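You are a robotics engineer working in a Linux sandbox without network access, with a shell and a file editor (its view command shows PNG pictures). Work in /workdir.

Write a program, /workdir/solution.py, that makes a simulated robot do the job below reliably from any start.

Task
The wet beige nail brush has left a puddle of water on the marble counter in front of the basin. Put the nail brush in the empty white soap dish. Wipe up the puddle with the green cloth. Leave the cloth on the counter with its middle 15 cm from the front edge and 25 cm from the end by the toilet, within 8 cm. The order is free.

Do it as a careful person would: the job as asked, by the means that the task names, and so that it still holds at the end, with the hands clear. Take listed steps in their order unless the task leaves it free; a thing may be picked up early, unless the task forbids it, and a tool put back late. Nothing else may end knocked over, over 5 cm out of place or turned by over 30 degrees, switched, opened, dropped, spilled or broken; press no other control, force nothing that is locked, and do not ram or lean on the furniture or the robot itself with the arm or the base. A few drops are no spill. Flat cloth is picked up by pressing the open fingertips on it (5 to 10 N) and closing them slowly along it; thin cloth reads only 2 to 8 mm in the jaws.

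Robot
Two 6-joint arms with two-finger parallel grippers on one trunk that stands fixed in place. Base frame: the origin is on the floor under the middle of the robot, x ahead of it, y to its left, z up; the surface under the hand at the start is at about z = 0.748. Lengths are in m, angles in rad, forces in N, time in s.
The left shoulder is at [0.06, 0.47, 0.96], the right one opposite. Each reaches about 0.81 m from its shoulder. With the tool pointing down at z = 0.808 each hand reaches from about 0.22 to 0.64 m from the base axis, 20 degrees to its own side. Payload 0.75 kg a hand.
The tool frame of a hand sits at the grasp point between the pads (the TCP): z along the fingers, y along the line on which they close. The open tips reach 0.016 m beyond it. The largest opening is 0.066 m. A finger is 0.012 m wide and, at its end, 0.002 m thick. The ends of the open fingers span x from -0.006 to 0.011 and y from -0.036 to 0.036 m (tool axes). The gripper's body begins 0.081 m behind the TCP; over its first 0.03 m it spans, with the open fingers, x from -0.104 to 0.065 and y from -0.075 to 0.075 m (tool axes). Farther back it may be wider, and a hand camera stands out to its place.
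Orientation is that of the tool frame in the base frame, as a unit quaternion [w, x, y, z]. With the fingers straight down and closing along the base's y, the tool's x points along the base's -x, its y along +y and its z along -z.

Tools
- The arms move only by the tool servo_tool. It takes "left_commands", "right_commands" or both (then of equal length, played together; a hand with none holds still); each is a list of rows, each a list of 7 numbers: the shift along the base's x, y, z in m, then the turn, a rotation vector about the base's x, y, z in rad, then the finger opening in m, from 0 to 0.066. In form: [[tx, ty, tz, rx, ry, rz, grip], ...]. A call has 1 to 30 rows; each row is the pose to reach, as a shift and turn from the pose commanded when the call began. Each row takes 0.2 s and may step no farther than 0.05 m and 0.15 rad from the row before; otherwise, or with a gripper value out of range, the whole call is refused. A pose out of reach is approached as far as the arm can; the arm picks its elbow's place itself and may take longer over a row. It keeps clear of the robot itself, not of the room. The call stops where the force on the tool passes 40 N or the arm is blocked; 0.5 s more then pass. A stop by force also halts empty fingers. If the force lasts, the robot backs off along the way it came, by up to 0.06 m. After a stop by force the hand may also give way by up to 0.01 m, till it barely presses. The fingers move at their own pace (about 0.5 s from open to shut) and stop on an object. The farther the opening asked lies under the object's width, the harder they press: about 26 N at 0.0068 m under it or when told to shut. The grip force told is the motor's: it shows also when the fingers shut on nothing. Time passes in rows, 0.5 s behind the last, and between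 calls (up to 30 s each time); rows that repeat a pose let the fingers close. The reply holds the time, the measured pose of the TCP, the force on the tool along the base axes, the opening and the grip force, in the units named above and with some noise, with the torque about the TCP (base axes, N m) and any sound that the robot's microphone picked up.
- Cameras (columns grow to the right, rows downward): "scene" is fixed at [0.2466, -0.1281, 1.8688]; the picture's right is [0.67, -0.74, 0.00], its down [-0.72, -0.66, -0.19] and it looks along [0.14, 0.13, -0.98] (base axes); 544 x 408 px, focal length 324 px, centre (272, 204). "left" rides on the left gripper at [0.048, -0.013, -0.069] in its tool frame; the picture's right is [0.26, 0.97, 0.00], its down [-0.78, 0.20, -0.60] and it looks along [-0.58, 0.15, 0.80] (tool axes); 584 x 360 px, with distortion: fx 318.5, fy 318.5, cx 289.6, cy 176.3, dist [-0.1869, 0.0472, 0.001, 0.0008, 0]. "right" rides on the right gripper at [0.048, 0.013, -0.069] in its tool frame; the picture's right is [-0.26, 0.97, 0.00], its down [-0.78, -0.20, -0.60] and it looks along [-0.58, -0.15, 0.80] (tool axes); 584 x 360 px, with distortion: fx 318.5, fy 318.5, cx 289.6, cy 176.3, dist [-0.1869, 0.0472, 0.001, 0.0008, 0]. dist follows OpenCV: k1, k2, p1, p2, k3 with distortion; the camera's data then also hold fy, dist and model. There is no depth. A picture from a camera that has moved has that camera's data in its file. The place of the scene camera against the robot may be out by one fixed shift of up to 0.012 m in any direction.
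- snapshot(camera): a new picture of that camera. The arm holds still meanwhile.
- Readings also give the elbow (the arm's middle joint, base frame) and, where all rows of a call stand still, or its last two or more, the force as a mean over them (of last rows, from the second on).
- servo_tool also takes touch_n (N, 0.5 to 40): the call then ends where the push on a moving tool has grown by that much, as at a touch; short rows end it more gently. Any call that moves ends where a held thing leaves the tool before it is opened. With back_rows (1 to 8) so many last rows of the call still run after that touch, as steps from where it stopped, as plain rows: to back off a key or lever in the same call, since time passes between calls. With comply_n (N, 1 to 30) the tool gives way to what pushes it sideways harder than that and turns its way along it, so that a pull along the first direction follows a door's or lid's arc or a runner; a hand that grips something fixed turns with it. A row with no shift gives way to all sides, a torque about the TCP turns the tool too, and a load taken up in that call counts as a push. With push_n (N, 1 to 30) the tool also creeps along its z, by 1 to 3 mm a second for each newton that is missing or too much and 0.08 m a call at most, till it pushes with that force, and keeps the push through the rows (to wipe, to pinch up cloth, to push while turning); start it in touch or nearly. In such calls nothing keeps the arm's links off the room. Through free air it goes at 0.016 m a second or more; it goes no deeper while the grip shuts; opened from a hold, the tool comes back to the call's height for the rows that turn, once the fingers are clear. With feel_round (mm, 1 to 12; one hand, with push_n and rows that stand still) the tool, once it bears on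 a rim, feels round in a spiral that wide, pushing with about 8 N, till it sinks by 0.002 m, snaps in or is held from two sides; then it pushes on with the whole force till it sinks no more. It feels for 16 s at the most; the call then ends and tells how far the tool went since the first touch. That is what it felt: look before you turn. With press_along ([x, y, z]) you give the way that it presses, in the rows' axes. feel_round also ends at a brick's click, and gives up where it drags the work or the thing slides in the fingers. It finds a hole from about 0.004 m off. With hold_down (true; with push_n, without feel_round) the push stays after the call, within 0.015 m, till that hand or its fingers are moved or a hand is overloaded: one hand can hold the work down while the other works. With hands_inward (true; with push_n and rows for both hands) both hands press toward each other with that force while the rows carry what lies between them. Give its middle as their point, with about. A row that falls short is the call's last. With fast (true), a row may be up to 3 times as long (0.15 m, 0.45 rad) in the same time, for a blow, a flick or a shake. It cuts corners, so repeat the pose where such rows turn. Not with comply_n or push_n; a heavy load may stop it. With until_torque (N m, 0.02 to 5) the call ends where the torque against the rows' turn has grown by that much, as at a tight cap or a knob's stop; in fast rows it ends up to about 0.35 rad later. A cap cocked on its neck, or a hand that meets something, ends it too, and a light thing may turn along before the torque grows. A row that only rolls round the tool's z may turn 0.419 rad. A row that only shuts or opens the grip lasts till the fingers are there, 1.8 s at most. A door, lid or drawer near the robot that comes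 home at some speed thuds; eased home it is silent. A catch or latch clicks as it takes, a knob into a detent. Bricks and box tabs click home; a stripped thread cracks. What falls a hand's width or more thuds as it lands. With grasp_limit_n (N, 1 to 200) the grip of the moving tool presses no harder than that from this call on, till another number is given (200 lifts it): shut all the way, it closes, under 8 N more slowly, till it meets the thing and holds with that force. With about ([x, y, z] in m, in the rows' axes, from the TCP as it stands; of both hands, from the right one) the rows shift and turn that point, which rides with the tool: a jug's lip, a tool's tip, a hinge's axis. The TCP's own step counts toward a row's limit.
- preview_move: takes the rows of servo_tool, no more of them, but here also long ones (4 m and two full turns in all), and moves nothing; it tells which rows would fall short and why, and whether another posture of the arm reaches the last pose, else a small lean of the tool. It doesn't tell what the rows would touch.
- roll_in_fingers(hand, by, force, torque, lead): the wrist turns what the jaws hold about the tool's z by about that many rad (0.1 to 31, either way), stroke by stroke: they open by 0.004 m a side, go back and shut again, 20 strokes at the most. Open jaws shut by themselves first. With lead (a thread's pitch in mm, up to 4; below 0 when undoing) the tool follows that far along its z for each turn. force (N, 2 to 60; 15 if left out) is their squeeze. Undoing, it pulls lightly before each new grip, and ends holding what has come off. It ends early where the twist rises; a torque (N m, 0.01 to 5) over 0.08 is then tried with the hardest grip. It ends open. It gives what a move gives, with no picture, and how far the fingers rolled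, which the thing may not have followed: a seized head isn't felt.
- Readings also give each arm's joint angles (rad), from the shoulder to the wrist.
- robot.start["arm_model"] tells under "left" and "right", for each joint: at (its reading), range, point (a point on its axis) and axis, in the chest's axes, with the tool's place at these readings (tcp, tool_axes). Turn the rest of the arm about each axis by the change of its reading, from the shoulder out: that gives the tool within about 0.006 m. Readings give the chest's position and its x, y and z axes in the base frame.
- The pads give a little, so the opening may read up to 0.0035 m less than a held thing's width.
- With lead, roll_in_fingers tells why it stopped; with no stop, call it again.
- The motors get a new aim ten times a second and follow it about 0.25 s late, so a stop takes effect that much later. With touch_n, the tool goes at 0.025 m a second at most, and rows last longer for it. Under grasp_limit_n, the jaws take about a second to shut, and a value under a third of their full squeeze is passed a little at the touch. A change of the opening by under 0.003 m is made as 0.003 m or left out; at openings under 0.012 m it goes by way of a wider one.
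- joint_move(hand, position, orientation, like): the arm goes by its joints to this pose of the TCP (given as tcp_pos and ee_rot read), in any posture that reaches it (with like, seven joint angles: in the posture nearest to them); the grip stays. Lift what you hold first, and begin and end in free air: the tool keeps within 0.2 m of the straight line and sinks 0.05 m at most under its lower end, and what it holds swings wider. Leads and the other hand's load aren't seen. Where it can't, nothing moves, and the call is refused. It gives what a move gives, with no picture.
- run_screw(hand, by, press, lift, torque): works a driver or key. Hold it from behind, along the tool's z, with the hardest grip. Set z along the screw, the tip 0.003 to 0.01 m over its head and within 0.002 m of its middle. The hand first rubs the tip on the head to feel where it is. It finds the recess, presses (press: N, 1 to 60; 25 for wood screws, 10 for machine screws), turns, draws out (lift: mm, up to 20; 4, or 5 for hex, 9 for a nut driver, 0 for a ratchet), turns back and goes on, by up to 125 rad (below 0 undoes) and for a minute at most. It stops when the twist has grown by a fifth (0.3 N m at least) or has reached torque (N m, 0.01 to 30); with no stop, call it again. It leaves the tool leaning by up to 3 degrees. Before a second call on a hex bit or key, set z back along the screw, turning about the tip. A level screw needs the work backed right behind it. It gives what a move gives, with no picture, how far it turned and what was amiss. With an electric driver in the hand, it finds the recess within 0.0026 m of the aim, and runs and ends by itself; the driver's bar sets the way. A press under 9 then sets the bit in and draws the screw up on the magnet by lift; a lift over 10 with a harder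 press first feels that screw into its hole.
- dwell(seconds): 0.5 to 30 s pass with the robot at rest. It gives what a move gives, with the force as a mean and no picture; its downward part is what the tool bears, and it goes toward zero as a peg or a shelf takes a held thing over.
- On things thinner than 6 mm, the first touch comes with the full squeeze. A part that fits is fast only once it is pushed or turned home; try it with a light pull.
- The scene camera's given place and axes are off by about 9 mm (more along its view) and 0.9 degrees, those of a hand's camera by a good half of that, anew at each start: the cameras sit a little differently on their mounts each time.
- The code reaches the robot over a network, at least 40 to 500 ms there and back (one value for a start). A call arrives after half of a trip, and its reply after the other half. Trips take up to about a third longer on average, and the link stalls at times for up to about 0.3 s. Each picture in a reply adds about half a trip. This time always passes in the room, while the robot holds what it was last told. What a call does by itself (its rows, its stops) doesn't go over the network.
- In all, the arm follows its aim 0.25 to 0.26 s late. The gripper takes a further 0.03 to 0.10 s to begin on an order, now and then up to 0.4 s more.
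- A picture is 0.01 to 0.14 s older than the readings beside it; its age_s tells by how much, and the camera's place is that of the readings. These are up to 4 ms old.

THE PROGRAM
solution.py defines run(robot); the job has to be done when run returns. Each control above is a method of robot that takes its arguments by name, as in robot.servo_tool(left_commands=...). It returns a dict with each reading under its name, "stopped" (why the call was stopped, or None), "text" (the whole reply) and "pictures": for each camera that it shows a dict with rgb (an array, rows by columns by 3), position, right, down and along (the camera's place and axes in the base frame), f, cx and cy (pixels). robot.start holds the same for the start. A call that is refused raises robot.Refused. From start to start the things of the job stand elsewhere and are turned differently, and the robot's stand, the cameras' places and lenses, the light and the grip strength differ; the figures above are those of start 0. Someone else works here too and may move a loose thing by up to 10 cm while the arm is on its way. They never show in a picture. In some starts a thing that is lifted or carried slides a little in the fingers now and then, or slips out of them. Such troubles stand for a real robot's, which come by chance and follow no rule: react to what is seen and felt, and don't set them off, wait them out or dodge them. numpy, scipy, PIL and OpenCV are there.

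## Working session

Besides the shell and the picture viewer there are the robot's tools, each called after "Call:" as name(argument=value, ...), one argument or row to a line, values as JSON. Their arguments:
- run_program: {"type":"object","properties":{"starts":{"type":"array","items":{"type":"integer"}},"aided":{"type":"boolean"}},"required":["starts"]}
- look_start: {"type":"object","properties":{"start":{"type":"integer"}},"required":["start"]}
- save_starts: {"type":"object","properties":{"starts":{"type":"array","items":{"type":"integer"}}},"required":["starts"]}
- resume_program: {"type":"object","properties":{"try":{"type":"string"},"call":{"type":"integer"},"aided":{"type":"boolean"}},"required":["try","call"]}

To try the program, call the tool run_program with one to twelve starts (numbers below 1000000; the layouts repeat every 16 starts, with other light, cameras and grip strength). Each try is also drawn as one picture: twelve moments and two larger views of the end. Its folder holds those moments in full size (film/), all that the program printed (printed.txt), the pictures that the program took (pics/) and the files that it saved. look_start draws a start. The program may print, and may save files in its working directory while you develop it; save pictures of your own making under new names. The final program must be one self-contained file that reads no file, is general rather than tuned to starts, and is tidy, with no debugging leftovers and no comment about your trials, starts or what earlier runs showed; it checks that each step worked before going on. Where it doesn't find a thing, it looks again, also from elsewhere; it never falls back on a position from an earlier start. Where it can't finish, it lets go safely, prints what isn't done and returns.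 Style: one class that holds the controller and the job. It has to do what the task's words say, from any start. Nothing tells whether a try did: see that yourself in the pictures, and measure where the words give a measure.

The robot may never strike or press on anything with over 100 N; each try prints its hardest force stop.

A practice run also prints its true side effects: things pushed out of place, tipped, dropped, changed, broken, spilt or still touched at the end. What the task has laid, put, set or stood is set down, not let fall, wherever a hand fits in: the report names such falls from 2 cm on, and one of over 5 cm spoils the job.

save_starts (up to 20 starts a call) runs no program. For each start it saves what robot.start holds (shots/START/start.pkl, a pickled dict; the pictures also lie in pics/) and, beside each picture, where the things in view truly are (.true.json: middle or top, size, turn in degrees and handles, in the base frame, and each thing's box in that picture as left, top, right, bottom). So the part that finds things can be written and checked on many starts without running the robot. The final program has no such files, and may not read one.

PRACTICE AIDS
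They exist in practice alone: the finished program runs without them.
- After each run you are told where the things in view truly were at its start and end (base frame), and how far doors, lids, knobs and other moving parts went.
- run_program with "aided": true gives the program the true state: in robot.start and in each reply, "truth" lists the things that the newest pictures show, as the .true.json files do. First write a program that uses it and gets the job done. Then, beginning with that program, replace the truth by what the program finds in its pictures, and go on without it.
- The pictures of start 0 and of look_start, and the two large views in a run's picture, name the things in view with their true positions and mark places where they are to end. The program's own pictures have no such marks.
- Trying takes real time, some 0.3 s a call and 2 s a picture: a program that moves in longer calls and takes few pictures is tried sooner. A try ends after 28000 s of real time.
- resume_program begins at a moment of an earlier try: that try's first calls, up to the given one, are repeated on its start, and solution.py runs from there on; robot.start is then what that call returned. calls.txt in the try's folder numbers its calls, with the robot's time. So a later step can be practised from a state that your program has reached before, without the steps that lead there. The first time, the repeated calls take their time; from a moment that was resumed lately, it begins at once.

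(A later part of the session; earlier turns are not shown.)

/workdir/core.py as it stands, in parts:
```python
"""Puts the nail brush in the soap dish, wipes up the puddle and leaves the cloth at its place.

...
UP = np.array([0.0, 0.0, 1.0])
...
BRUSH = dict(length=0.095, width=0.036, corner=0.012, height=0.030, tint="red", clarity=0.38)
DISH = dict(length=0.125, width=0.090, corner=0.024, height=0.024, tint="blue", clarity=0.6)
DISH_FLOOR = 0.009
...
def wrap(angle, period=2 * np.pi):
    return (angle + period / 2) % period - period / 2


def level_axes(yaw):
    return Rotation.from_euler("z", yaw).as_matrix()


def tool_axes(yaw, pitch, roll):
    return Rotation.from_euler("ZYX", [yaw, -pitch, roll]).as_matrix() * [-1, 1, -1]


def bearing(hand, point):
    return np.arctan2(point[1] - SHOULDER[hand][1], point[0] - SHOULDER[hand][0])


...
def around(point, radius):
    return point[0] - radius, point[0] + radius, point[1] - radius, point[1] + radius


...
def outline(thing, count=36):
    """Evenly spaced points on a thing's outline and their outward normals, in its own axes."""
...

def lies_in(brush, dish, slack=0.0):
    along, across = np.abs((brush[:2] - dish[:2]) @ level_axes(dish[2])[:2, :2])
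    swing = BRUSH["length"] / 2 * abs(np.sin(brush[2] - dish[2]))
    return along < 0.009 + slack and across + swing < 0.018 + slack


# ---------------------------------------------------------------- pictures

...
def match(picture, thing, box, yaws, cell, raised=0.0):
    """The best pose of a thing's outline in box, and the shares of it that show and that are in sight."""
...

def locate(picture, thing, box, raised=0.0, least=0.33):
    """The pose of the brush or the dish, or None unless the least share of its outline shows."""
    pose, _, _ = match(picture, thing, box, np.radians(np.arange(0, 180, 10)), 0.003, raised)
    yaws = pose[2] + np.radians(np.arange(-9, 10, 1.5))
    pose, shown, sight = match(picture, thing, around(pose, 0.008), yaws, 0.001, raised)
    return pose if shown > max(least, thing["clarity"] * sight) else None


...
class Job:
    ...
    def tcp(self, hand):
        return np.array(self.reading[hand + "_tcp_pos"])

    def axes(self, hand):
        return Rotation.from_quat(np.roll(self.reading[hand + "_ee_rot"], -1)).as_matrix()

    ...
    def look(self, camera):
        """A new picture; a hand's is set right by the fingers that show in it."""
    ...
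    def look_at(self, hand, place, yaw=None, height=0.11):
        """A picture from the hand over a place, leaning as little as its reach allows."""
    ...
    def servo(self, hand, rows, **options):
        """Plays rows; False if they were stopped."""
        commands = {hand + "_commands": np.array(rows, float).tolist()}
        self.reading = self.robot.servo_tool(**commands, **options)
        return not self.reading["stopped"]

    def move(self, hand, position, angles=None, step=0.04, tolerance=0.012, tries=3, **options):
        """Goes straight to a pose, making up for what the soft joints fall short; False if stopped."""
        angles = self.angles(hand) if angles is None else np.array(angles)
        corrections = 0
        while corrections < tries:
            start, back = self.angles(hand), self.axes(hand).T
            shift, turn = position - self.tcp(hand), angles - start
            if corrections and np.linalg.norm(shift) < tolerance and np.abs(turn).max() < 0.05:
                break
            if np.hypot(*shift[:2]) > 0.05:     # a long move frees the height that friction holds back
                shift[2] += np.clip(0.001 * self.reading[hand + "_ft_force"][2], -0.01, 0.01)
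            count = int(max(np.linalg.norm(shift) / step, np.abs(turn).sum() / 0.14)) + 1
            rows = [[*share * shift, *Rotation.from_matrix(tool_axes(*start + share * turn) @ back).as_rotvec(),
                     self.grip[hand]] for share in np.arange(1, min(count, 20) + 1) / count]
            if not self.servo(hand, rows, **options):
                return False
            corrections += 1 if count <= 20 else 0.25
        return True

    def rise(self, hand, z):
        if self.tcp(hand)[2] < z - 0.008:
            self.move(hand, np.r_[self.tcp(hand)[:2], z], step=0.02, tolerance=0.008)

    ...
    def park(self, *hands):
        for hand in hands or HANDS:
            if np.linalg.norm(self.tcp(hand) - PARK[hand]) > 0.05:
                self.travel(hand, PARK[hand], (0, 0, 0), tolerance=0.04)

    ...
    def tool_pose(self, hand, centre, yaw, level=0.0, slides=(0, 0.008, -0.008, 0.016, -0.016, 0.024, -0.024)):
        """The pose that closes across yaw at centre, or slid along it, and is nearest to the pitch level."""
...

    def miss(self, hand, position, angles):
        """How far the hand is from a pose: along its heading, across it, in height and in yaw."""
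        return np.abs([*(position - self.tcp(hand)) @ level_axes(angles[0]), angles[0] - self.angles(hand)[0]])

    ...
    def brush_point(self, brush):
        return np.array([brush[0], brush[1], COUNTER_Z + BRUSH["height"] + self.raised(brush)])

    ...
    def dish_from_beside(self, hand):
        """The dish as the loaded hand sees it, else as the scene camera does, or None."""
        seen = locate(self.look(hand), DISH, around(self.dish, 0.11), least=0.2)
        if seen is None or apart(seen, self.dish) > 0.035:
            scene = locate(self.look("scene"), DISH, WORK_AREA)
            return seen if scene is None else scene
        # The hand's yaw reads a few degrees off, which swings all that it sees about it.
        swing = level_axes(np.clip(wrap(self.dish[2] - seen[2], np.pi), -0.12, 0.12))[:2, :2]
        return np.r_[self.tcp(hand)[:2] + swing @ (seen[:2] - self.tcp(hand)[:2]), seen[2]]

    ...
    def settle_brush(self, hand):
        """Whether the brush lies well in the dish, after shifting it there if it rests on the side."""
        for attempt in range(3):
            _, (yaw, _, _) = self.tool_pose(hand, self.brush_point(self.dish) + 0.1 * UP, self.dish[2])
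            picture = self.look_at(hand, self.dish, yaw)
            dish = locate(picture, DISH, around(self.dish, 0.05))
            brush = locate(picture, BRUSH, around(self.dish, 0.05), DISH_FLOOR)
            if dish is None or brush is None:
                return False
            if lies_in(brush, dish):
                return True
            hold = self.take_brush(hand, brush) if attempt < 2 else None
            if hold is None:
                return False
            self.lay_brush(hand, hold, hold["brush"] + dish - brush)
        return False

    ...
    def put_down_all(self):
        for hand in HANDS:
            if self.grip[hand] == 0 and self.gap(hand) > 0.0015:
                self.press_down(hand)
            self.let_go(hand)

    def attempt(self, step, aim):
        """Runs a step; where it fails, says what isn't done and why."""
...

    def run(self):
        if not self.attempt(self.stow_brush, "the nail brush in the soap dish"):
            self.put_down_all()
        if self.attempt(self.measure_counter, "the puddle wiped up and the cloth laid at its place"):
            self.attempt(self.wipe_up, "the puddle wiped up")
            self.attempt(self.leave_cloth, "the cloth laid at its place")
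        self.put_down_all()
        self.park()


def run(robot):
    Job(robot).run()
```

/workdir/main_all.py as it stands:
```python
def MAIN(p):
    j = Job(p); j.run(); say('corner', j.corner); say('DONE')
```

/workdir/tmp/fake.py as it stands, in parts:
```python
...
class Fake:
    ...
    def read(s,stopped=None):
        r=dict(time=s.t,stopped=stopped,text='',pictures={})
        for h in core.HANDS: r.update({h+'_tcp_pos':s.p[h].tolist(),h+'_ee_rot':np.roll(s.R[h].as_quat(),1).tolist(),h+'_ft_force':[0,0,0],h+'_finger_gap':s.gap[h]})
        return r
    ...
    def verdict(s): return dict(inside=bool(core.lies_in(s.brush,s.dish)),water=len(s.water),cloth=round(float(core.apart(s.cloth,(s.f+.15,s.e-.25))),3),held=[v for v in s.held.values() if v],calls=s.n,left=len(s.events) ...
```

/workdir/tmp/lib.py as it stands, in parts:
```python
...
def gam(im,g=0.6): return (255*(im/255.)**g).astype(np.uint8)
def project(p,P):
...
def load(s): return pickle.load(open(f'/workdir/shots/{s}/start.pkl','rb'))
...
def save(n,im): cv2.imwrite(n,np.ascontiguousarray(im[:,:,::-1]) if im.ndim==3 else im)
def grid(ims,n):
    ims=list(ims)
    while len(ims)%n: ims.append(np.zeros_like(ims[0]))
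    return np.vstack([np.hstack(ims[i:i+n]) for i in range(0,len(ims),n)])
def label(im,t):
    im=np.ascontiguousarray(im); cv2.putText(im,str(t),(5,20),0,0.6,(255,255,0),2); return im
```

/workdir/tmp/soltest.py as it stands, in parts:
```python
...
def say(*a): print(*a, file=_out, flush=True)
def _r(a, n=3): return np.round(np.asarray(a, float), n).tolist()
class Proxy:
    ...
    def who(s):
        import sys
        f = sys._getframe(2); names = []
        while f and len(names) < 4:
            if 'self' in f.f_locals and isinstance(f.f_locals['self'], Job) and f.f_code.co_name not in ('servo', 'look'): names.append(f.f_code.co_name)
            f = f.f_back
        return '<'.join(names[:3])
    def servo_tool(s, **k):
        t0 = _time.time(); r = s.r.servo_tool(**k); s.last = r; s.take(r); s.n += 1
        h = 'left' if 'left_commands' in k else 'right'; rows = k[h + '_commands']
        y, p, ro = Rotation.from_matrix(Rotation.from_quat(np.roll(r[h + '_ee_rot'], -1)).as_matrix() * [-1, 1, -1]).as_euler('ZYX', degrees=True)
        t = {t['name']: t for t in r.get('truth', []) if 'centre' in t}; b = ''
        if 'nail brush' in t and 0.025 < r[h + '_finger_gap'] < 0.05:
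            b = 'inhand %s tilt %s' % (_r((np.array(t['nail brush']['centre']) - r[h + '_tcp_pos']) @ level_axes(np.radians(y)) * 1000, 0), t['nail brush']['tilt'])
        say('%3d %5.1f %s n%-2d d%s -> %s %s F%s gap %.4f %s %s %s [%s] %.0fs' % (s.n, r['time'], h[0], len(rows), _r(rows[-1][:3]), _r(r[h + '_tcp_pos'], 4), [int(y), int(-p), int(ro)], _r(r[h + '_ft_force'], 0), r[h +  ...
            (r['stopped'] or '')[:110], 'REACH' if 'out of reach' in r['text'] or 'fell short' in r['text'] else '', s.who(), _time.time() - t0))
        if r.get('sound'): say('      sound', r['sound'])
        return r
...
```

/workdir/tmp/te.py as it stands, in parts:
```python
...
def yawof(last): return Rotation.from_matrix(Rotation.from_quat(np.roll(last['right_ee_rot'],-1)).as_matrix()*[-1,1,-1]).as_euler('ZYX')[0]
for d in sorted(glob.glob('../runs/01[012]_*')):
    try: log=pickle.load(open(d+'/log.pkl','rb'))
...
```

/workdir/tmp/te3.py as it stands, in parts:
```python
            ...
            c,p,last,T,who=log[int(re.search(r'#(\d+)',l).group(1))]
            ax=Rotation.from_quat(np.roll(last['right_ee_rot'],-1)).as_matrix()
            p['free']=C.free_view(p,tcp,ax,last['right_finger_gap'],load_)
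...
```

View /workdir/tmp/v.png

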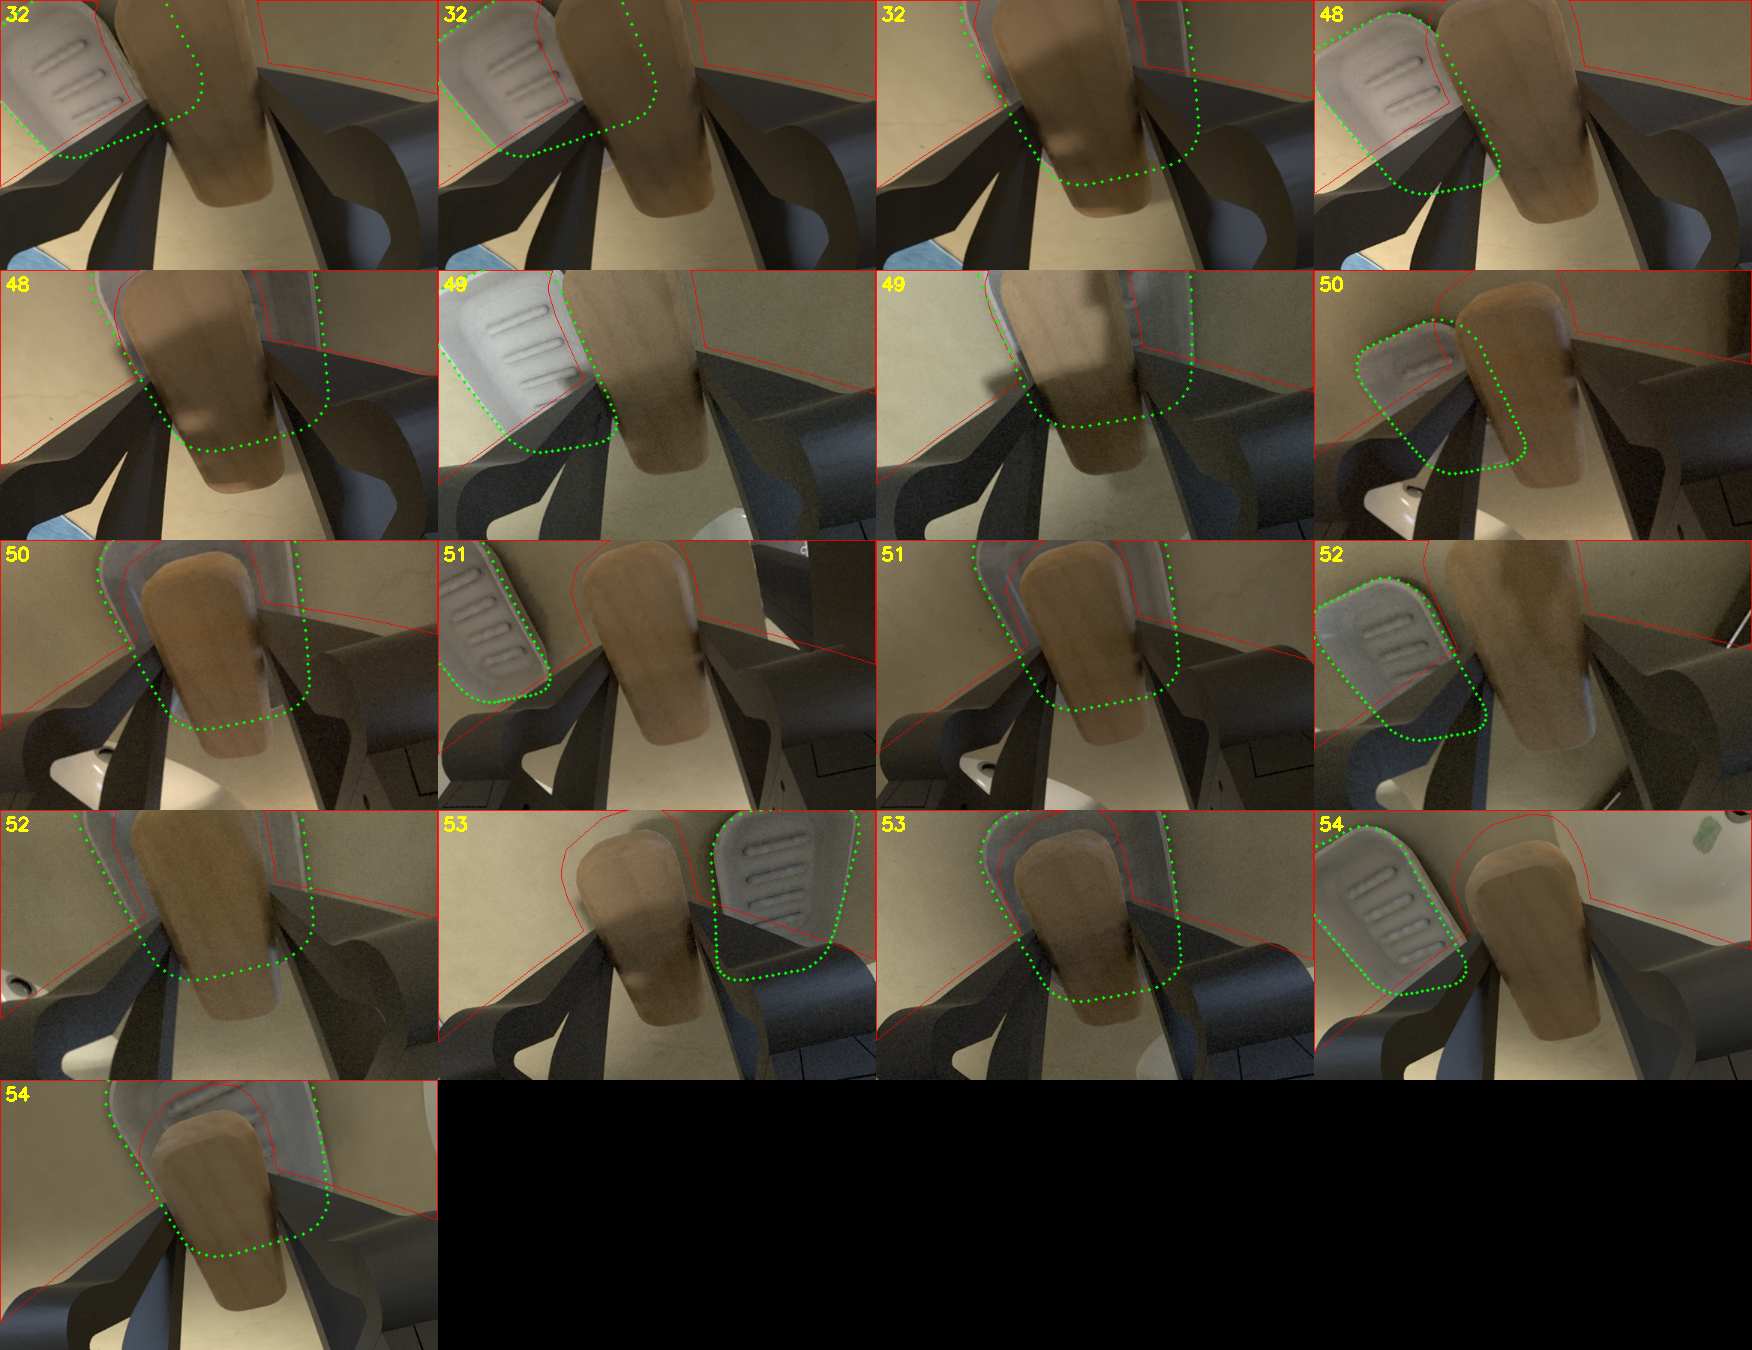

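```bash
cd /workdir/tmp && cat > te4.py <<'E'
from lib import *
import sys,glob; sys.path.insert(0,'..'); import core as C
ims=[]
for d in sorted(sum([glob.glob(f'../runs/{a}') for a in sys.argv[1:]],[])):
    log=pickle.load(open(d+'/log.pkl','rb'))
    for i,(c,p,last,T,who) in enumerate(log):
        if 'look_at<settle_brush' in who:
            p['free']=np.float32(p['free']); td=T['soap dish']; im=gam(p['rgb'],0.7).copy()
            for th,ra,col in((C.DISH,0,(0,255,0)),(C.BRUSH,C.DISH_FLOOR,(255,0,0))):
                pose=C.locate(p,th,C.around(td['centre'],0.05),ra)
                if pose is None: continue
                rim=C.outline(th,50)[0]@C.level_axes(pose[2])[:,:2].T+[*pose[:2],0.748+th['height']+ra]
                for u in C.project(p,rim): cv2.circle(im,(int(u[0]),int(u[1])),1,col,-1)
            ims.append(label(cv2.resize(im[0:250,140:440],None,fx=2,fy=2),d[-2:]))
save('v.png',grid(ims,3))
E
python te4.py '012_start5[134]'
```

```text
(no output)
```

View /workdir/tmp/v.png

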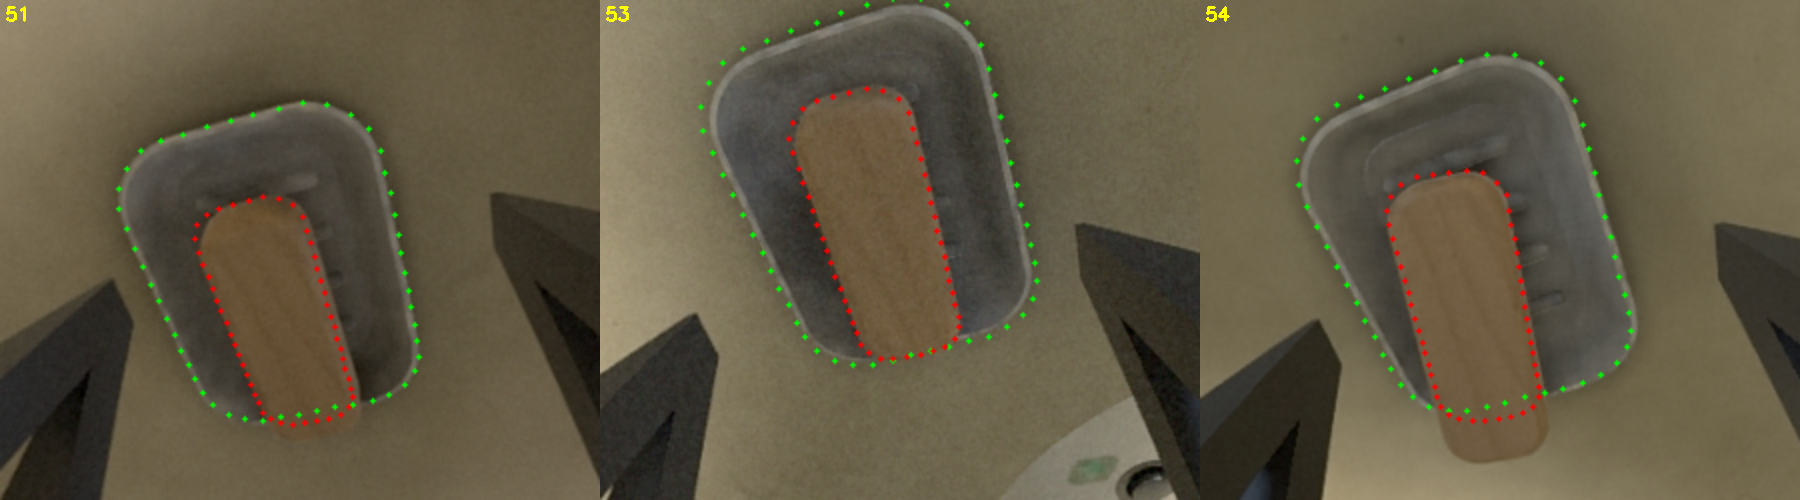

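```bash
cd /workdir/tmp && cat > te5.py <<'E'
from lib import *
import sys,glob; sys.path.insert(0,'..'); import core as C
from itertools import product
from scipy.spatial.transform import Rotation
def yawof(last): return Rotation.from_matrix(Rotation.from_quat(np.roll(last['right_ee_rot'],-1)).as_matrix()*[-1,1,-1]).as_euler('ZYX')[0]
for d in sorted(glob.glob('../runs/01[012]_*')):
    try: log=pickle.load(open(d+'/log.pkl','rb'))
    except Exception as e: continue
    for i,(c,p,last,T,who) in enumerate(log):
        if 'look_at<' in who and c=='right':
            p['free']=np.float32(p['free']); A=C.level_axes(yawof(last))[:2,:2]
            td,tb=T['soap dish'],T['nail brush']
            dish=C.locate(p,C.DISH,C.around(td['centre'],0.05)); br=C.locate(p,C.BRUSH,C.around(td['centre'],0.05),C.DISH_FLOOR)
            if dish is None or br is None: continue
            fd=max(((l,w,)+C.match(p,dict(C.DISH,length=l,width=w),C.around(dish,0.008),dish[2]+np.radians([-1.5,0,1.5]),0.001) for l,w in product(np.arange(.115,.131,.002),np.arange(.084,.093,.002))),key=lambda f:f[3])
            fb=max(((l,)+C.match(p,dict(C.BRUSH,length=l),C.around(br,0.015),br[2:],0.001,C.DISH_FLOOR) for l in (0.088,0.095,0.102,0.109,0.116)),key=lambda f:f[2])
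            print(d[8:],'dish %.3f %.3f %.2f'%(fd[0],fd[1],fd[3]),'brush %.3f %.2f'%(fb[0],fb[2]),'meas',((br-dish)[:2]@A*1000).round(),((fb[1]-dish)[:2]@A*1000).round(),((fb[1]-fd[2])[:2]@A*1000).round(),'true',(np.subtract(tb['centre'],td['centre'])[:2]@A*1000).round(),tb['tilt'])
E
python te5.py
```

```text
010_start32 dish 0.125 0.088 0.68 brush 0.109 0.89 meas [12.  1.] [19.  1.] [19.  1.] true [15. -1.] 12
010_start41 dish 0.121 0.090 0.82 brush 0.095 0.91 meas [ 1. -5.] [ 1. -5.] [ 0. -5.] true [ 1. -5.] 0
010_start45 dish 0.127 0.086 0.79 brush 0.095 0.91 meas [-0.  1.] [-0.  1.] [-0.  1.] true [1. 1.] 0
010_start46 dish 0.125 0.090 0.87 brush 0.095 0.92 meas [-0. -3.] [-0. -3.] [-0. -3.] true [ 0. -2.] 0
012_start32 dish 0.121 0.090 0.65 brush 0.095 0.93 meas [ 8. -3.] [ 8. -3.] [ 7. -3.] true [ 5. -2.] 0
012_start48 dish 0.123 0.090 0.72 brush 0.102 0.91 meas [ 7. -5.] [ 7. -5.] [ 6. -5.] true [ 6. -5.] 0
012_start49 dish 0.117 0.092 0.61 brush 0.095 0.94 meas [ 4. -9.] [ 4. -9.] [ 3. -8.] true [  2. -10.] 0
012_start50 dish 0.121 0.090 0.86 brush 0.102 0.85 meas [ 6. -1.] [ 6. -1.] [ 5. -2.] true [ 7. -1.] 0
012_start51 dish 0.129 0.092 0.87 brush 0.102 0.82 meas [ 6. -1.] [10. -1.] [9. 0.] true [11.  1.] 0
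012_start52 dish 0.125 0.088 0.82 brush 0.102 0.88 meas [ 7. -2.] [ 7. -2.] [ 6. -3.] true [ 8. -1.] 0
012_start53 dish 0.115 0.092 0.75 brush 0.095 0.91 meas [ 4. -1.] [ 4. -1.] [ 6. -1.] true [ 4. -1.] 0
012_start54 dish 0.123 0.090 0.85 brush 0.116 0.86 meas [10. -4.] [21. -6.] [21. -6.] true [14. -7.] 13
```

```bash
cd /workdir && python - <<'E'
s=open('core.py').read()
def rep(a,b,n=1):
    global s
    assert s.count(a)==n,(a,s.count(a))
    s=s.replace(a,b)
old=s[s.index("def lies_in"):s.index("# ---------------------------------------------------------------- pictures")]
s=s.replace(old,'')
rep('''def locate(picture, thing, box, raised=0.0, least=0.33):
    """The pose of the brush or the dish, or None unless the least share of its outline shows."""
    pose, _, _ = match(picture, thing, box, np.radians(np.arange(0, 180, 10)), 0.003, raised)
    yaws = pose[2] + np.radians(np.arange(-9, 10, 1.5))
    pose, shown, sight = match(picture, thing, around(pose, 0.008), yaws, 0.001, raised)
    return pose if shown > max(least, thing["clarity"] * sight) else None
''','''def locate(picture, thing, box, raised=0.0, least=0.33, yaws=np.radians(np.arange(0, 180, 10))):
    """The pose of the brush or the dish, or None unless the least share of its outline shows."""
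    pose, _, _ = match(picture, thing, box, yaws, 0.003, raised)
    yaws = pose[2] + np.radians(np.arange(-9, 10, 1.5))
    pose, shown, sight = match(picture, thing, around(pose, 0.008), yaws, 0.001, raised)
    return pose if shown > max(least, thing["clarity"] * sight) else None


def lies_in(picture, brush, dish, slack):
    """Whether the brush lies flat in the dish. An end that rests on the rim makes it look longer."""
    matches = (match(picture, dict(BRUSH, length=length), around(brush, 0.015), brush[2:], 0.001, DISH_FLOOR)
               for length in BRUSH["length"] + 0.007 * np.arange(4))
    middle = max(matches, key=lambda entry: entry[1])[0]
    along, across = np.abs((middle[:2] - dish[:2]) @ level_axes(dish[2])[:2, :2])
    swing = BRUSH["length"] / 2 * abs(np.sin(brush[2] - dish[2]))
    return along < 0.0115 + slack and across + swing < 0.018 + slack
''')
rep('''        seen = locate(self.look(hand), DISH, around(self.dish, 0.11), least=0.2)
''','''        seen = locate(self.look(hand), DISH, around(self.dish, 0.11), least=0.2, yaws=self.dish[2:])
''')
rep('''            _, (yaw, _, _) = self.tool_pose(hand, self.brush_point(self.dish) + 0.1 * UP, self.dish[2])
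            picture = self.look_at(hand, self.dish, yaw)
''','''            toward = bearing(hand, self.dish)
            picture = self.look_at(hand, self.dish, self.heading(hand, self.dish))
''')
rep('''            toward = bearing(hand, self.dish)
''','')
rep('''            if lies_in(brush, dish):
''','''            if lies_in(picture, brush, dish, 0.012 if attempt == 2 else 0.0):
''')
rep('''    def miss(self, hand, position, angles):''','''    def heading(self, hand, thing):
        """The yaw along a thing that lies nearest to the hand's present one, within the wrist's range."""
        toward, now = bearing(hand, thing), self.angles(hand)[0]
        yaw = now + wrap(thing[2] - now, np.pi)
        return yaw if abs(yaw - toward) < 2.4 else toward + wrap(thing[2] - toward, np.pi)

    def miss(self, hand, position, angles):''')
old=s[s.index("    def move(self"):s.index("    def rise(self")]
new='''    def glide(self, hand, position, angles, step, **options):
        """Plays the straight way to a pose, a long one in parts; False if it was stopped."""
        for _ in range(4):
            start, back = self.angles(hand), self.axes(hand).T
            shift, turn = position - self.tcp(hand), angles - start
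            if np.hypot(*shift[:2]) > 0.05:     # a long move frees the height that friction holds back
                shift[2] += np.clip(0.001 * self.reading[hand + "_ft_force"][2], -0.01, 0.01)
            count = int(max(np.linalg.norm(shift) / step, np.abs(turn).sum() / 0.14)) + 1
            rows = [[*share * shift, *Rotation.from_matrix(tool_axes(*start + share * turn) @ back).as_rotvec(),
                     self.grip[hand]] for share in np.arange(1, min(count, 20) + 1) / count]
            if not self.servo(hand, rows, **options) or count <= 20:
                break
        return not self.reading["stopped"]

    def move(self, hand, position, angles=None, step=0.04, tolerance=0.012, tries=3, **options):
        """Goes to a pose, making up for what the soft joints fall short; False if it was stopped."""
        angles = self.angles(hand) if angles is None else np.array(angles)
        for _ in range(tries):
            if not self.glide(hand, position, angles, step, **options):
                return False
            if np.linalg.norm(position - self.tcp(hand)) < tolerance and np.abs(angles - self.angles(hand)).max() < 0.05:
                break
        return True

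'''
s=s.replace(old,new)
old=s[s.index("    def run(self):"):s.index("def run(robot)")]
new='''    def withdraw(self):
        self.put_down_all()
        self.park()

    def run(self):
        if not self.attempt(self.stow_brush, "the nail brush in the soap dish"):
            self.attempt(self.put_down_all, "the nail brush set down")
        if self.attempt(self.measure_counter, "the puddle wiped up and the cloth laid at its place"):
            self.attempt(self.wipe_up, "the puddle wiped up")
            self.attempt(self.leave_cloth, "the cloth laid at its place")
        self.attempt(self.withdraw, "the hands drawn back")


'''
s=s.replace(old,new)
open('core.py','w').write(s)
d=open('devtail.py').read()
d=d.replace("not in ('servo', 'look')","not in ('servo', 'look', 'glide', '_look2', 'attempt')")
open('devtail.py','w').write(d)
E
cat core.py devtail.py main_all.py > tmp/soltest.py; cd tmp; for l in 1 6 10; do python -c "import fake,soltest; f=fake.Fake($l); soltest.run(f); print(f.verdict())"; tail -3 out.txt; done; cat fake.py
```

```text
      locate_cloth -> [0.35, 0.25]
corner [0.2 0.5]
DONE
      locate_cloth -> [0.3, 0.25]
corner [0.15 0.5 ]
DONE
      locate_cloth -> [0.35, 0.3]
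corner [0.2  0.55]
DONE
"""Crude stand-in for the robot: ideal arms, flat drawn scene. For smoke tests of the program's logic."""
import numpy as np, cv2, pickle, sys
from scipy.spatial.transform import Rotation as Rot
sys.path.insert(0,'/workdir')
import core
class Fake:
    class Refused(Exception): pass
    def __init__(s,layout=1,events=(),brush=None,dish=None):
        from lib import truth
        from data import FRONT,END
        st=pickle.load(open(f'/workdir/shots/{layout}/start.pkl','rb')); T={t['name']:t for t in truth(layout)}
        g=lambda t:np.array([*t.get('centre',t.get('top'))[:2],np.radians(t['yaw'])])
        s.brush=g(T['nail brush']) if brush is None else np.array(brush,float); s.dish=g(T['soap dish']) if dish is None else np.array(dish,float); s.cloth=np.array(T['green cloth']['centre'][:2]); s.f,s.e=FRONT[layout],END[layout]
        s.water=np.array([s.f+.166,s.e-.328])+np.random.default_rng(0).uniform(-.028,.028,(150,2))
        s.p={h:np.array(st[h+'_tcp_pos']) for h in core.HANDS}; s.R={h:Rot.from_quat(np.roll(st[h+'_ee_rot'],-1)) for h in core.HANDS}
        s.gap=dict.fromkeys(core.HANDS,.066); s.held=dict.fromkeys(core.HANDS); s.t=0; s.n=0; s.events=list(events); s.cam=st['pictures']; s.bz=0.778; s.hide=set()
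        s.mount={h:{k:s.R[h].inv().apply(s.cam[h][k]-(s.p[h] if k=='position' else 0)) for k in('position','right','down','along')} for h in core.HANDS}
        s.start=dict(s.read(),pictures={c:s.draw(c) for c in('scene','left','right')})
    def read(s,stopped=None):
        r=dict(time=s.t,stopped=stopped,text='',pictures={})
        for h in core.HANDS: r.update({h+'_tcp_pos':s.p[h].tolist(),h+'_ee_rot':np.roll(s.R[h].as_quat(),1).tolist(),h+'_ft_force':[0,0,0],h+'_finger_gap':s.gap[h]})
        return r
    def draw(s,c):
        p=dict(s.cam[c])
        if c!='scene': p.update({k:s.R[c].apply(v)+(s.p[c] if k=='position' else 0) for k,v in s.mount[c].items()})
        H,W=p['rgb'].shape[:2]; u,v=np.meshgrid((np.arange(W)-p['cx'])/p['f'],(np.arange(H)-p['cy'])/p['f']); x,y=u.copy(),v.copy()
        if 'dist' in p:
            for _ in range(8): r2=x*x+y*y; g=1+p['dist'][0]*r2+p['dist'][1]*r2*r2; x,y=u/g,v/g
        ray=p['along']+x[...,None]*p['right']+y[...,None]*p['down']
        def on(z):
            k=(z-p['position'][2])/np.minimum(ray[...,2],-1e-3); return p['position'][:2]+k[...,None]*ray[...,:2]
        def rr(z,pose,l,w,c):
            q=np.abs((on(z)-pose[:2])@core.level_axes(pose[2])[:2,:2])-[l/2-c,w/2-c]; return np.linalg.norm(np.maximum(q,0),axis=-1)<c
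        q=on(.748); im=np.zeros((H,W,3),np.float32)+(120,110,100); im[(q[...,0]>s.f)&(q[...,1]<s.e)]=(150,130,90); im[q[...,0]<0.15]=(40,40,45)
        if 'puddle' not in s.hide or c!='scene':
            wet=np.zeros((H,W),bool)
            near=np.linalg.norm(q-[s.f+.166,s.e-.328],axis=-1)<0.07
            if len(s.water) and near.any(): wet[near]=np.linalg.norm(q[near][:,None]-s.water,axis=-1).min(1)<0.007
            im[wet]=(132,121,98)
        if 'dish' not in s.hide or c!='scene': im[rr(.77,s.dish,.125,.09,.024)]=(130,122,112)
        if 'cloth' not in s.hide or c!='scene': im[rr(.768 if s.held['left']!='cloth' else max(.768,s.p['left'][2]-.03),np.r_[s.cloth,0],.1,.13,.01)]=(20,80,35)
        if 'brush' not in s.hide or c!='scene': im[rr(s.bz,s.brush,.095,.036,.012)]=(140,98,62)
        if c!='scene':
            for side in(-1,1):
                e=core.project(p,s.p[c]+s.R[c].apply(core.finger_outline(side,s.gap[c],2.2))); far=p['cx']+side*900
                cv2.fillPoly(im,[np.int32([[far,e[0,1]],*e,[e[-1,0],900],[far,900]])],(25,25,28))
        p['rgb']=np.uint8(np.clip(im+np.random.normal(0,1.5,im.shape),0,255)); return p
    def snapshot(s,camera): s.n+=1; return dict(pictures={camera:s.draw(camera)},stopped=None,text='')
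    def floor(s): return .778+(.009 if core.apart(s.brush,s.dish)<.03 else .024 if core.apart(s.brush,s.dish)<.06 else 0)
    def yaw(s,h): return Rot.from_matrix(s.R[h].as_matrix()*[-1,1,-1]).as_euler('ZYX')[0]
    def drop(s,h): 
        if s.held[h]=='brush': s.bz=s.floor()
        s.held[h]=None
    def servo_tool(s,left_commands=None,right_commands=None,push_n=None,press_along=None,touch_n=None):
        h='left' if left_commands else 'right'; rows=np.array(left_commands or right_commands); s.n+=1
        assert 1<=len(rows)<=30 and rows.shape[1]==7 and np.isfinite(rows).all() and rows[:,6].min()>=0 and rows[:,6].max()<=.066
        p0,R0=s.p[h].copy(),s.R[h]; prev=np.zeros(7); sink=0; s.t+=.2*len(rows)+.5
        for r in rows:
            assert np.linalg.norm(r[:3]-prev[:3])<=.05 and (Rot.from_rotvec(r[3:6])*Rot.from_rotvec(prev[3:6]).inv()).magnitude()<=.15; prev=r
            if push_n: sink+=.004
            s.p[h]=p0+r[:3]-[0,0,sink]; s.R[h]=Rot.from_rotvec(r[3:6])*R0
            low=.764
            if s.held[h]=='brush':
                s.brush=np.r_[s.p[h][:2]+core.level_axes(s.yaw(h))[:2,0]*s.off[0],s.yaw(h)]; low=s.floor()-s.off[1]
            elif h=='left' and (s.held[h]=='cloth' or core.apart(s.p[h],s.cloth)<.06): low=.78
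            s.p[h][2]=max(s.p[h][2],low)
            if s.held[h]=='brush': s.bz=s.p[h][2]+s.off[1]
            if s.held[h]=='cloth':
                s.cloth=s.p[h][:2].copy()
                if s.p[h][2]<.79: s.water=s.water[np.linalg.norm(s.water-s.cloth,axis=1)>.03]
            if s.held[h] and r[6]>s.gap[h]: s.drop(h)
            if not s.held[h]:
                s.gap[h]=r[6]; d=(s.brush[:2]-s.p[h][:2])@core.level_axes(s.yaw(h))[:2,:2]
                if r[6]<.035 and abs(d[0])<.04 and abs(d[1])<.016 and s.p[h][2]<s.bz+.012: s.held[h]='brush'; s.gap[h]=.035; s.off=(d[0],s.bz-s.p[h][2])
                elif r[6]<.014 and core.apart(s.p[h],s.cloth)<.05 and s.p[h][2]<.785: s.held[h]='cloth'; s.gap[h]=.014
            for ev in list(s.events):
                if ev[0](s,h):
                    s.events.remove(ev)
                    if ev[1]=='slip': s.drop(h); s.gap[h]=0; return s.read('the held thing left the tool')
                    ev[1](s)
        return s.read()
    def verdict(s): return dict(inside=bool(core.lies_in(s.brush,s.dish)),water=len(s.water),cloth=round(float(core.apart(s.cloth,(s.f+.15,s.e-.25))),3),held=[v for v in s.held.values() if v],calls=s.n,left=len(s.events))Traceback (most recent call last):
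  File "<string>", line 1, in <module>
    import fake,soltest; f=fake.Fake(1); soltest.run(f); print(f.verdict())
                                                               ~~~~~~~~~^^
  File "/workdir/tmp/fake.py", line 82, in verdict
    def verdict(s): return dict(inside=bool(core.lies_in(s.brush,s.dish)),water=len(s.water),cloth=round(float(core.apart(s.cloth,(s.f+.15,s.e-.25))),3),held=[v for v in s.held.values() if v],calls=s.n,left=len(s.events))
                                            ~~~~~~~~~~~~^^^^^^^^^^^^^^^^
TypeError: lies_in() missing 2 required positional arguments: 'dish' and 'slack'
Traceback (most recent call last):
  File "<string>", line 1, in <module>
    import fake,soltest; f=fake.Fake(6); soltest.run(f); print(f.verdict())
                                                               ~~~~~~~~~^^
  File "/workdir/tmp/fake.py", line 82, in verdict
    def verdict(s): return dict(inside=bool(core.lies_in(s.brush,s.dish)),water=len(s.water),cloth=round(float(core.apart(s.cloth,(s.f+.15,s.e-.25))),3),held=[v for v in s.held.values() if v],calls=s.n,left=len(s.events))
                                            ~~~~~~~~~~~~^^^^^^^^^^^^^^^^
TypeError: lies_in() missing 2 required positional arguments: 'dish' and 'slack'
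Traceback (most recent call last):
  File "<string>", line 1, in <module>
    import fake,soltest; f=fake.Fake(10); soltest.run(f); print(f.verdict())
                                                                ~~~~~~~~~^^
  File "/workdir/tmp/fake.py", line 82, in verdict
    def verdict(s): return dict(inside=bool(core.lies_in(s.brush,s.dish)),water=len(s.water),cloth=round(float(core.apart(s.cloth,(s.f+.15,s.e-.25))),3),held=[v for v in s.held.values() if v],calls=s.n,left=len(s.events))
                                            ~~~~~~~~~~~~^^^^^^^^^^^^^^^^
TypeError: lies_in() missing 2 required positional arguments: 'dish' and 'slack'
```

```bash
cd /workdir && sed -i 's/inside=bool(core.lies_in(s.brush,s.dish))/inside=round(float(core.apart(s.brush,s.dish)),3)/' tmp/fake.py && python - <<'E'
d=open('devtail.py').read()
d=d.replace("""        say('%3d %5.1f""","""        if h == 'left' and 'green cloth' in t and r[h + '_finger_gap'] < 0.025:
            c = t['green cloth']; b = 'cloth %s top %s' % (_r((np.array(c['centre']) - r[h + '_tcp_pos']) * 1000, 0), c.get('top_z'))
        say('%3d %5.1f""")
open('devtail.py','w').write(d)
E
cat core.py devtail.py main_all.py > tmp/soltest.py; cp tmp/soltest.py solution.py; cd tmp; python -c "import fake,soltest; f=fake.Fake(1); soltest.run(f); print(f.verdict())"
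```

```text
{'inside': 0.007, 'water': 0, 'cloth': 0.0, 'held': [], 'calls': 64, 'left': 0}
```

Call:
run_program(
  starts=[55,56,57,58],
  aided=true,
)

```text
start 55: the program ran to its end; ended at 118 s after 72 calls; force stops 0; side effects: none; picture: runs/013_start55/film.png
truly, at the start (base frame, m): nail brush middle [0.374, -0.097, 0.765], turned -129.0 degrees; soap dish top [0.376, -0.289, 0.758], turned 80.0 degrees; green cloth middle [0.638, 0.372, 0.76], its own corners [[0.647, 0.46, 0.752], [0.696, 0.417, 0.754], [0.662, 0.467, 0.752], [0.618, 0.401, 0.757]], 21% lying open; counter front strip top [0.285, -0.2, 0.748], turned -90.0 degrees; soap dish middle [0.376, -0.289, 0.76], turned 80.0 degrees; white tray middle [0.73, 0.4, 0.756], turned -88.0 degrees
truly, at the end (base frame, m): nail brush middle [0.378, -0.291, 0.774], turned -98.0 degrees; soap dish top [0.376, -0.289, 0.758], turned 80.0 degrees; green cloth middle [0.313, 0.277, 0.764], its own corners [[0.316, 0.321, 0.749], [0.359, 0.317, 0.749], [0.304, 0.339, 0.749], [0.296, 0.284, 0.781]], 14% lying open; counter front strip top [0.285, -0.2, 0.748], turned -90.0 degrees; blue cloth middle [0.559, -0.734, 0.749], its own corners [[0.412, -0.879, 0.749], [0.693, -0.881, 0.749], [0.701, -0.598, 0.749], [0.419, -0.595, 0.749]], 100% lying open; soap dish middle [0.376, -0.289, 0.76], turned 80.0 degrees
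truly, parts that move: pop-up drain stopper slides from 0 (shut) to 10 (open) mm: -0 at the start, -0 to -0 on the way, -0 at the end; tap lever turns from 0 (shut) to 40 (open) degrees: -0 at the start, -0 to -0 on the way, -0 at the end; tap temperature dial turns from 0 (shut) to 90 (open) degrees: 0 at the start, 0 to 0 on the way, 0 at the end

start 56: the program ran to its end; ended at 123 s after 75 calls; force stops 0; side effects: none; picture: runs/013_start56/film.png
truly, at the start (base frame, m): nail brush middle [0.444, -0.028, 0.765], turned 93.0 degrees; soap dish top [0.43, -0.23, 0.758], turned 64.0 degrees; green cloth middle [0.688, 0.372, 0.76], its own corners [[0.697, 0.46, 0.752], [0.746, 0.417, 0.754], [0.712, 0.467, 0.752], [0.668, 0.401, 0.757]], 21% lying open; counter front strip top [0.335, -0.2, 0.748], turned -90.0 degrees; blue cloth middle [0.609, -0.734, 0.749], its own corners [[0.462, -0.879, 0.749], [0.743, -0.881, 0.749], [0.751, -0.598, 0.749], [0.469, -0.595, 0.749]], 100% lying open; top vanity drawer middle [0.497, -0.583, 0.653], slid to 0.0 (shut 0.0, open 0.575); white tray middle [0.78, 0.4, 0.756], turned -88.0 degrees
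truly, at the end (base frame, m): nail brush middle [0.439, -0.227, 0.774], turned 64.0 degrees; soap dish top [0.43, -0.23, 0.758], turned 64.0 degrees; green cloth middle [0.331, 0.258, 0.763], its own corners [[0.326, 0.308, 0.749], [0.371, 0.307, 0.749], [0.316, 0.32, 0.75], [0.316, 0.274, 0.769]], 15% lying open; counter front strip top [0.335, -0.2, 0.748], turned -90.0 degrees; top vanity drawer middle [0.497, -0.583, 0.653], slid to 0.0 (shut 0.0, open 0.575); blue cloth middle [0.609, -0.734, 0.749], its own corners [[0.462, -0.879, 0.749], [0.743, -0.881, 0.749], [0.751, -0.598, 0.749], [0.469, -0.595, 0.749]], 100% lying open
truly, parts that move: top vanity drawer slides from 0 (shut) to 575 (open) mm: 0 at the start, 0 to 0 on the way, 0 at the end; pop-up drain stopper slides from 0 (shut) to 10 (open) mm: -0 at the start, -0 to -0 on the way, -0 at the end; tap lever turns from 0 (shut) to 40 (open) degrees: -0 at the start, -0 to -0 on the way, -0 at the end; tap temperature dial turns from 0 (shut) to 90 (open) degrees: 0 at the start, 0 to 0 on the way, 0 at the end; towel ring turns from 0 (shut) to 100 (open) degrees: 0 at the start, 0 to 0 on the way, 0 at the end

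start 57: the program ran to its end; ended at 123 s after 71 calls; force stops 0; side effects: none; picture: runs/013_start57/film.png
truly, at the start (base frame, m): nail brush middle [0.237, -0.372, 0.765], turned 135.0 degrees; soap dish top [0.438, -0.354, 0.758], turned -119.0 degrees; green cloth middle [0.688, 0.322, 0.76], its own corners [[0.697, 0.41, 0.752], [0.746, 0.367, 0.754], [0.712, 0.417, 0.752], [0.668, 0.351, 0.757]], 21% lying open; counter front strip top [0.335, -0.25, 0.748], turned -90.0 degrees; soap dish middle [0.438, -0.354, 0.76], turned -119.0 degrees
truly, at the end (base frame, m): nail brush middle [0.442, -0.355, 0.774], turned -121.0 degrees; soap dish top [0.438, -0.354, 0.758], turned -119.0 degrees; green cloth middle [0.352, 0.207, 0.762], its own corners [[0.333, 0.26, 0.761], [0.372, 0.253, 0.749], [0.328, 0.271, 0.751], [0.334, 0.221, 0.769]], 16% lying open; counter front strip top [0.335, -0.25, 0.748], turned -90.0 degrees; soap dish middle [0.438, -0.354, 0.76], turned -119.0 degrees; blue cloth middle [0.609, -0.784, 0.749], its own corners [[0.462, -0.929, 0.749], [0.743, -0.931, 0.749], [0.751, -0.648, 0.749], [0.469, -0.645, 0.749]], 100% lying open
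truly, parts that move: top vanity drawer slides from 0 (shut) to 575 (open) mm: 0 at the start, 0 to 0 on the way, 0 at the end; towel ring turns from 0 (shut) to 100 (open) degrees: 0 at the start, 0 to 0 on the way, 0 at the end; tap lever turns from 0 (shut) to 40 (open) degrees: -0 at the start, -0 to -0 on the way, -0 at the end; tap temperature dial turns from 0 (shut) to 90 (open) degrees: 0 at the start, 0 to 0 on the way, 0 at the end; pop-up drain stopper slides from 0 (shut) to 10 (open) mm: -0 at the start, -0 to -0 on the way, -0 at the end

start 58: the program ran to its end; ended at 141 s after 94 calls; force stops 0; side effects: none; picture: runs/013_start58/film.png
truly, at the start (base frame, m): nail brush middle [0.441, -0.163, 0.765], turned 159.0 degrees; soap dish top [0.447, -0.309, 0.758], turned 157.0 degrees; green cloth middle [0.688, 0.422, 0.76], its own corners [[0.697, 0.51, 0.752], [0.746, 0.467, 0.754], [0.712, 0.517, 0.752], [0.668, 0.451, 0.757]], 21% lying open; counter front strip top [0.335, -0.15, 0.748], turned -90.0 degrees; soap dish middle [0.447, -0.309, 0.76], turned 157.0 degrees; towel ring middle [0.156, 0.435, 0.604], turned to 0.0 degrees (shut 0.0, open 100.0)
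truly, at the end (base frame, m): nail brush middle [0.449, -0.312, 0.774], turned 156.0 degrees; soap dish top [0.446, -0.319, 0.758], turned 161.0 degrees; green cloth middle [0.33, 0.314, 0.762], its own corners [[0.317, 0.383, 0.749], [0.369, 0.372, 0.749], [0.311, 0.389, 0.751], [0.311, 0.326, 0.758]], 16% lying open; counter front strip top [0.335, -0.15, 0.748], turned -90.0 degrees; blue cloth middle [0.609, -0.684, 0.749], its own corners [[0.462, -0.829, 0.749], [0.743, -0.831, 0.749], [0.751, -0.548, 0.749], [0.47, -0.545, 0.749]], 100% lying open; soap dish middle [0.446, -0.319, 0.76], turned 161.0 degrees; towel ring middle [0.156, 0.435, 0.604], turned to 0.0 degrees (shut 0.0, open 100.0)
truly, parts that move: towel ring turns from 0 (shut) to 100 (open) degrees: 0 at the start, 0 to 0 on the way, 0 at the end; pop-up drain stopper slides from 0 (shut) to 10 (open) mm: -0 at the start, -0 to -0 on the way, -0 at the end; tap lever turns from 0 (shut) to 40 (open) degrees: -0 at the start, -0 to -0 on the way, -0 at the end; tap temperature dial turns from 0 (shut) to 90 (open) degrees: 0 at the start, 0 to 0 on the way, 0 at the end
```

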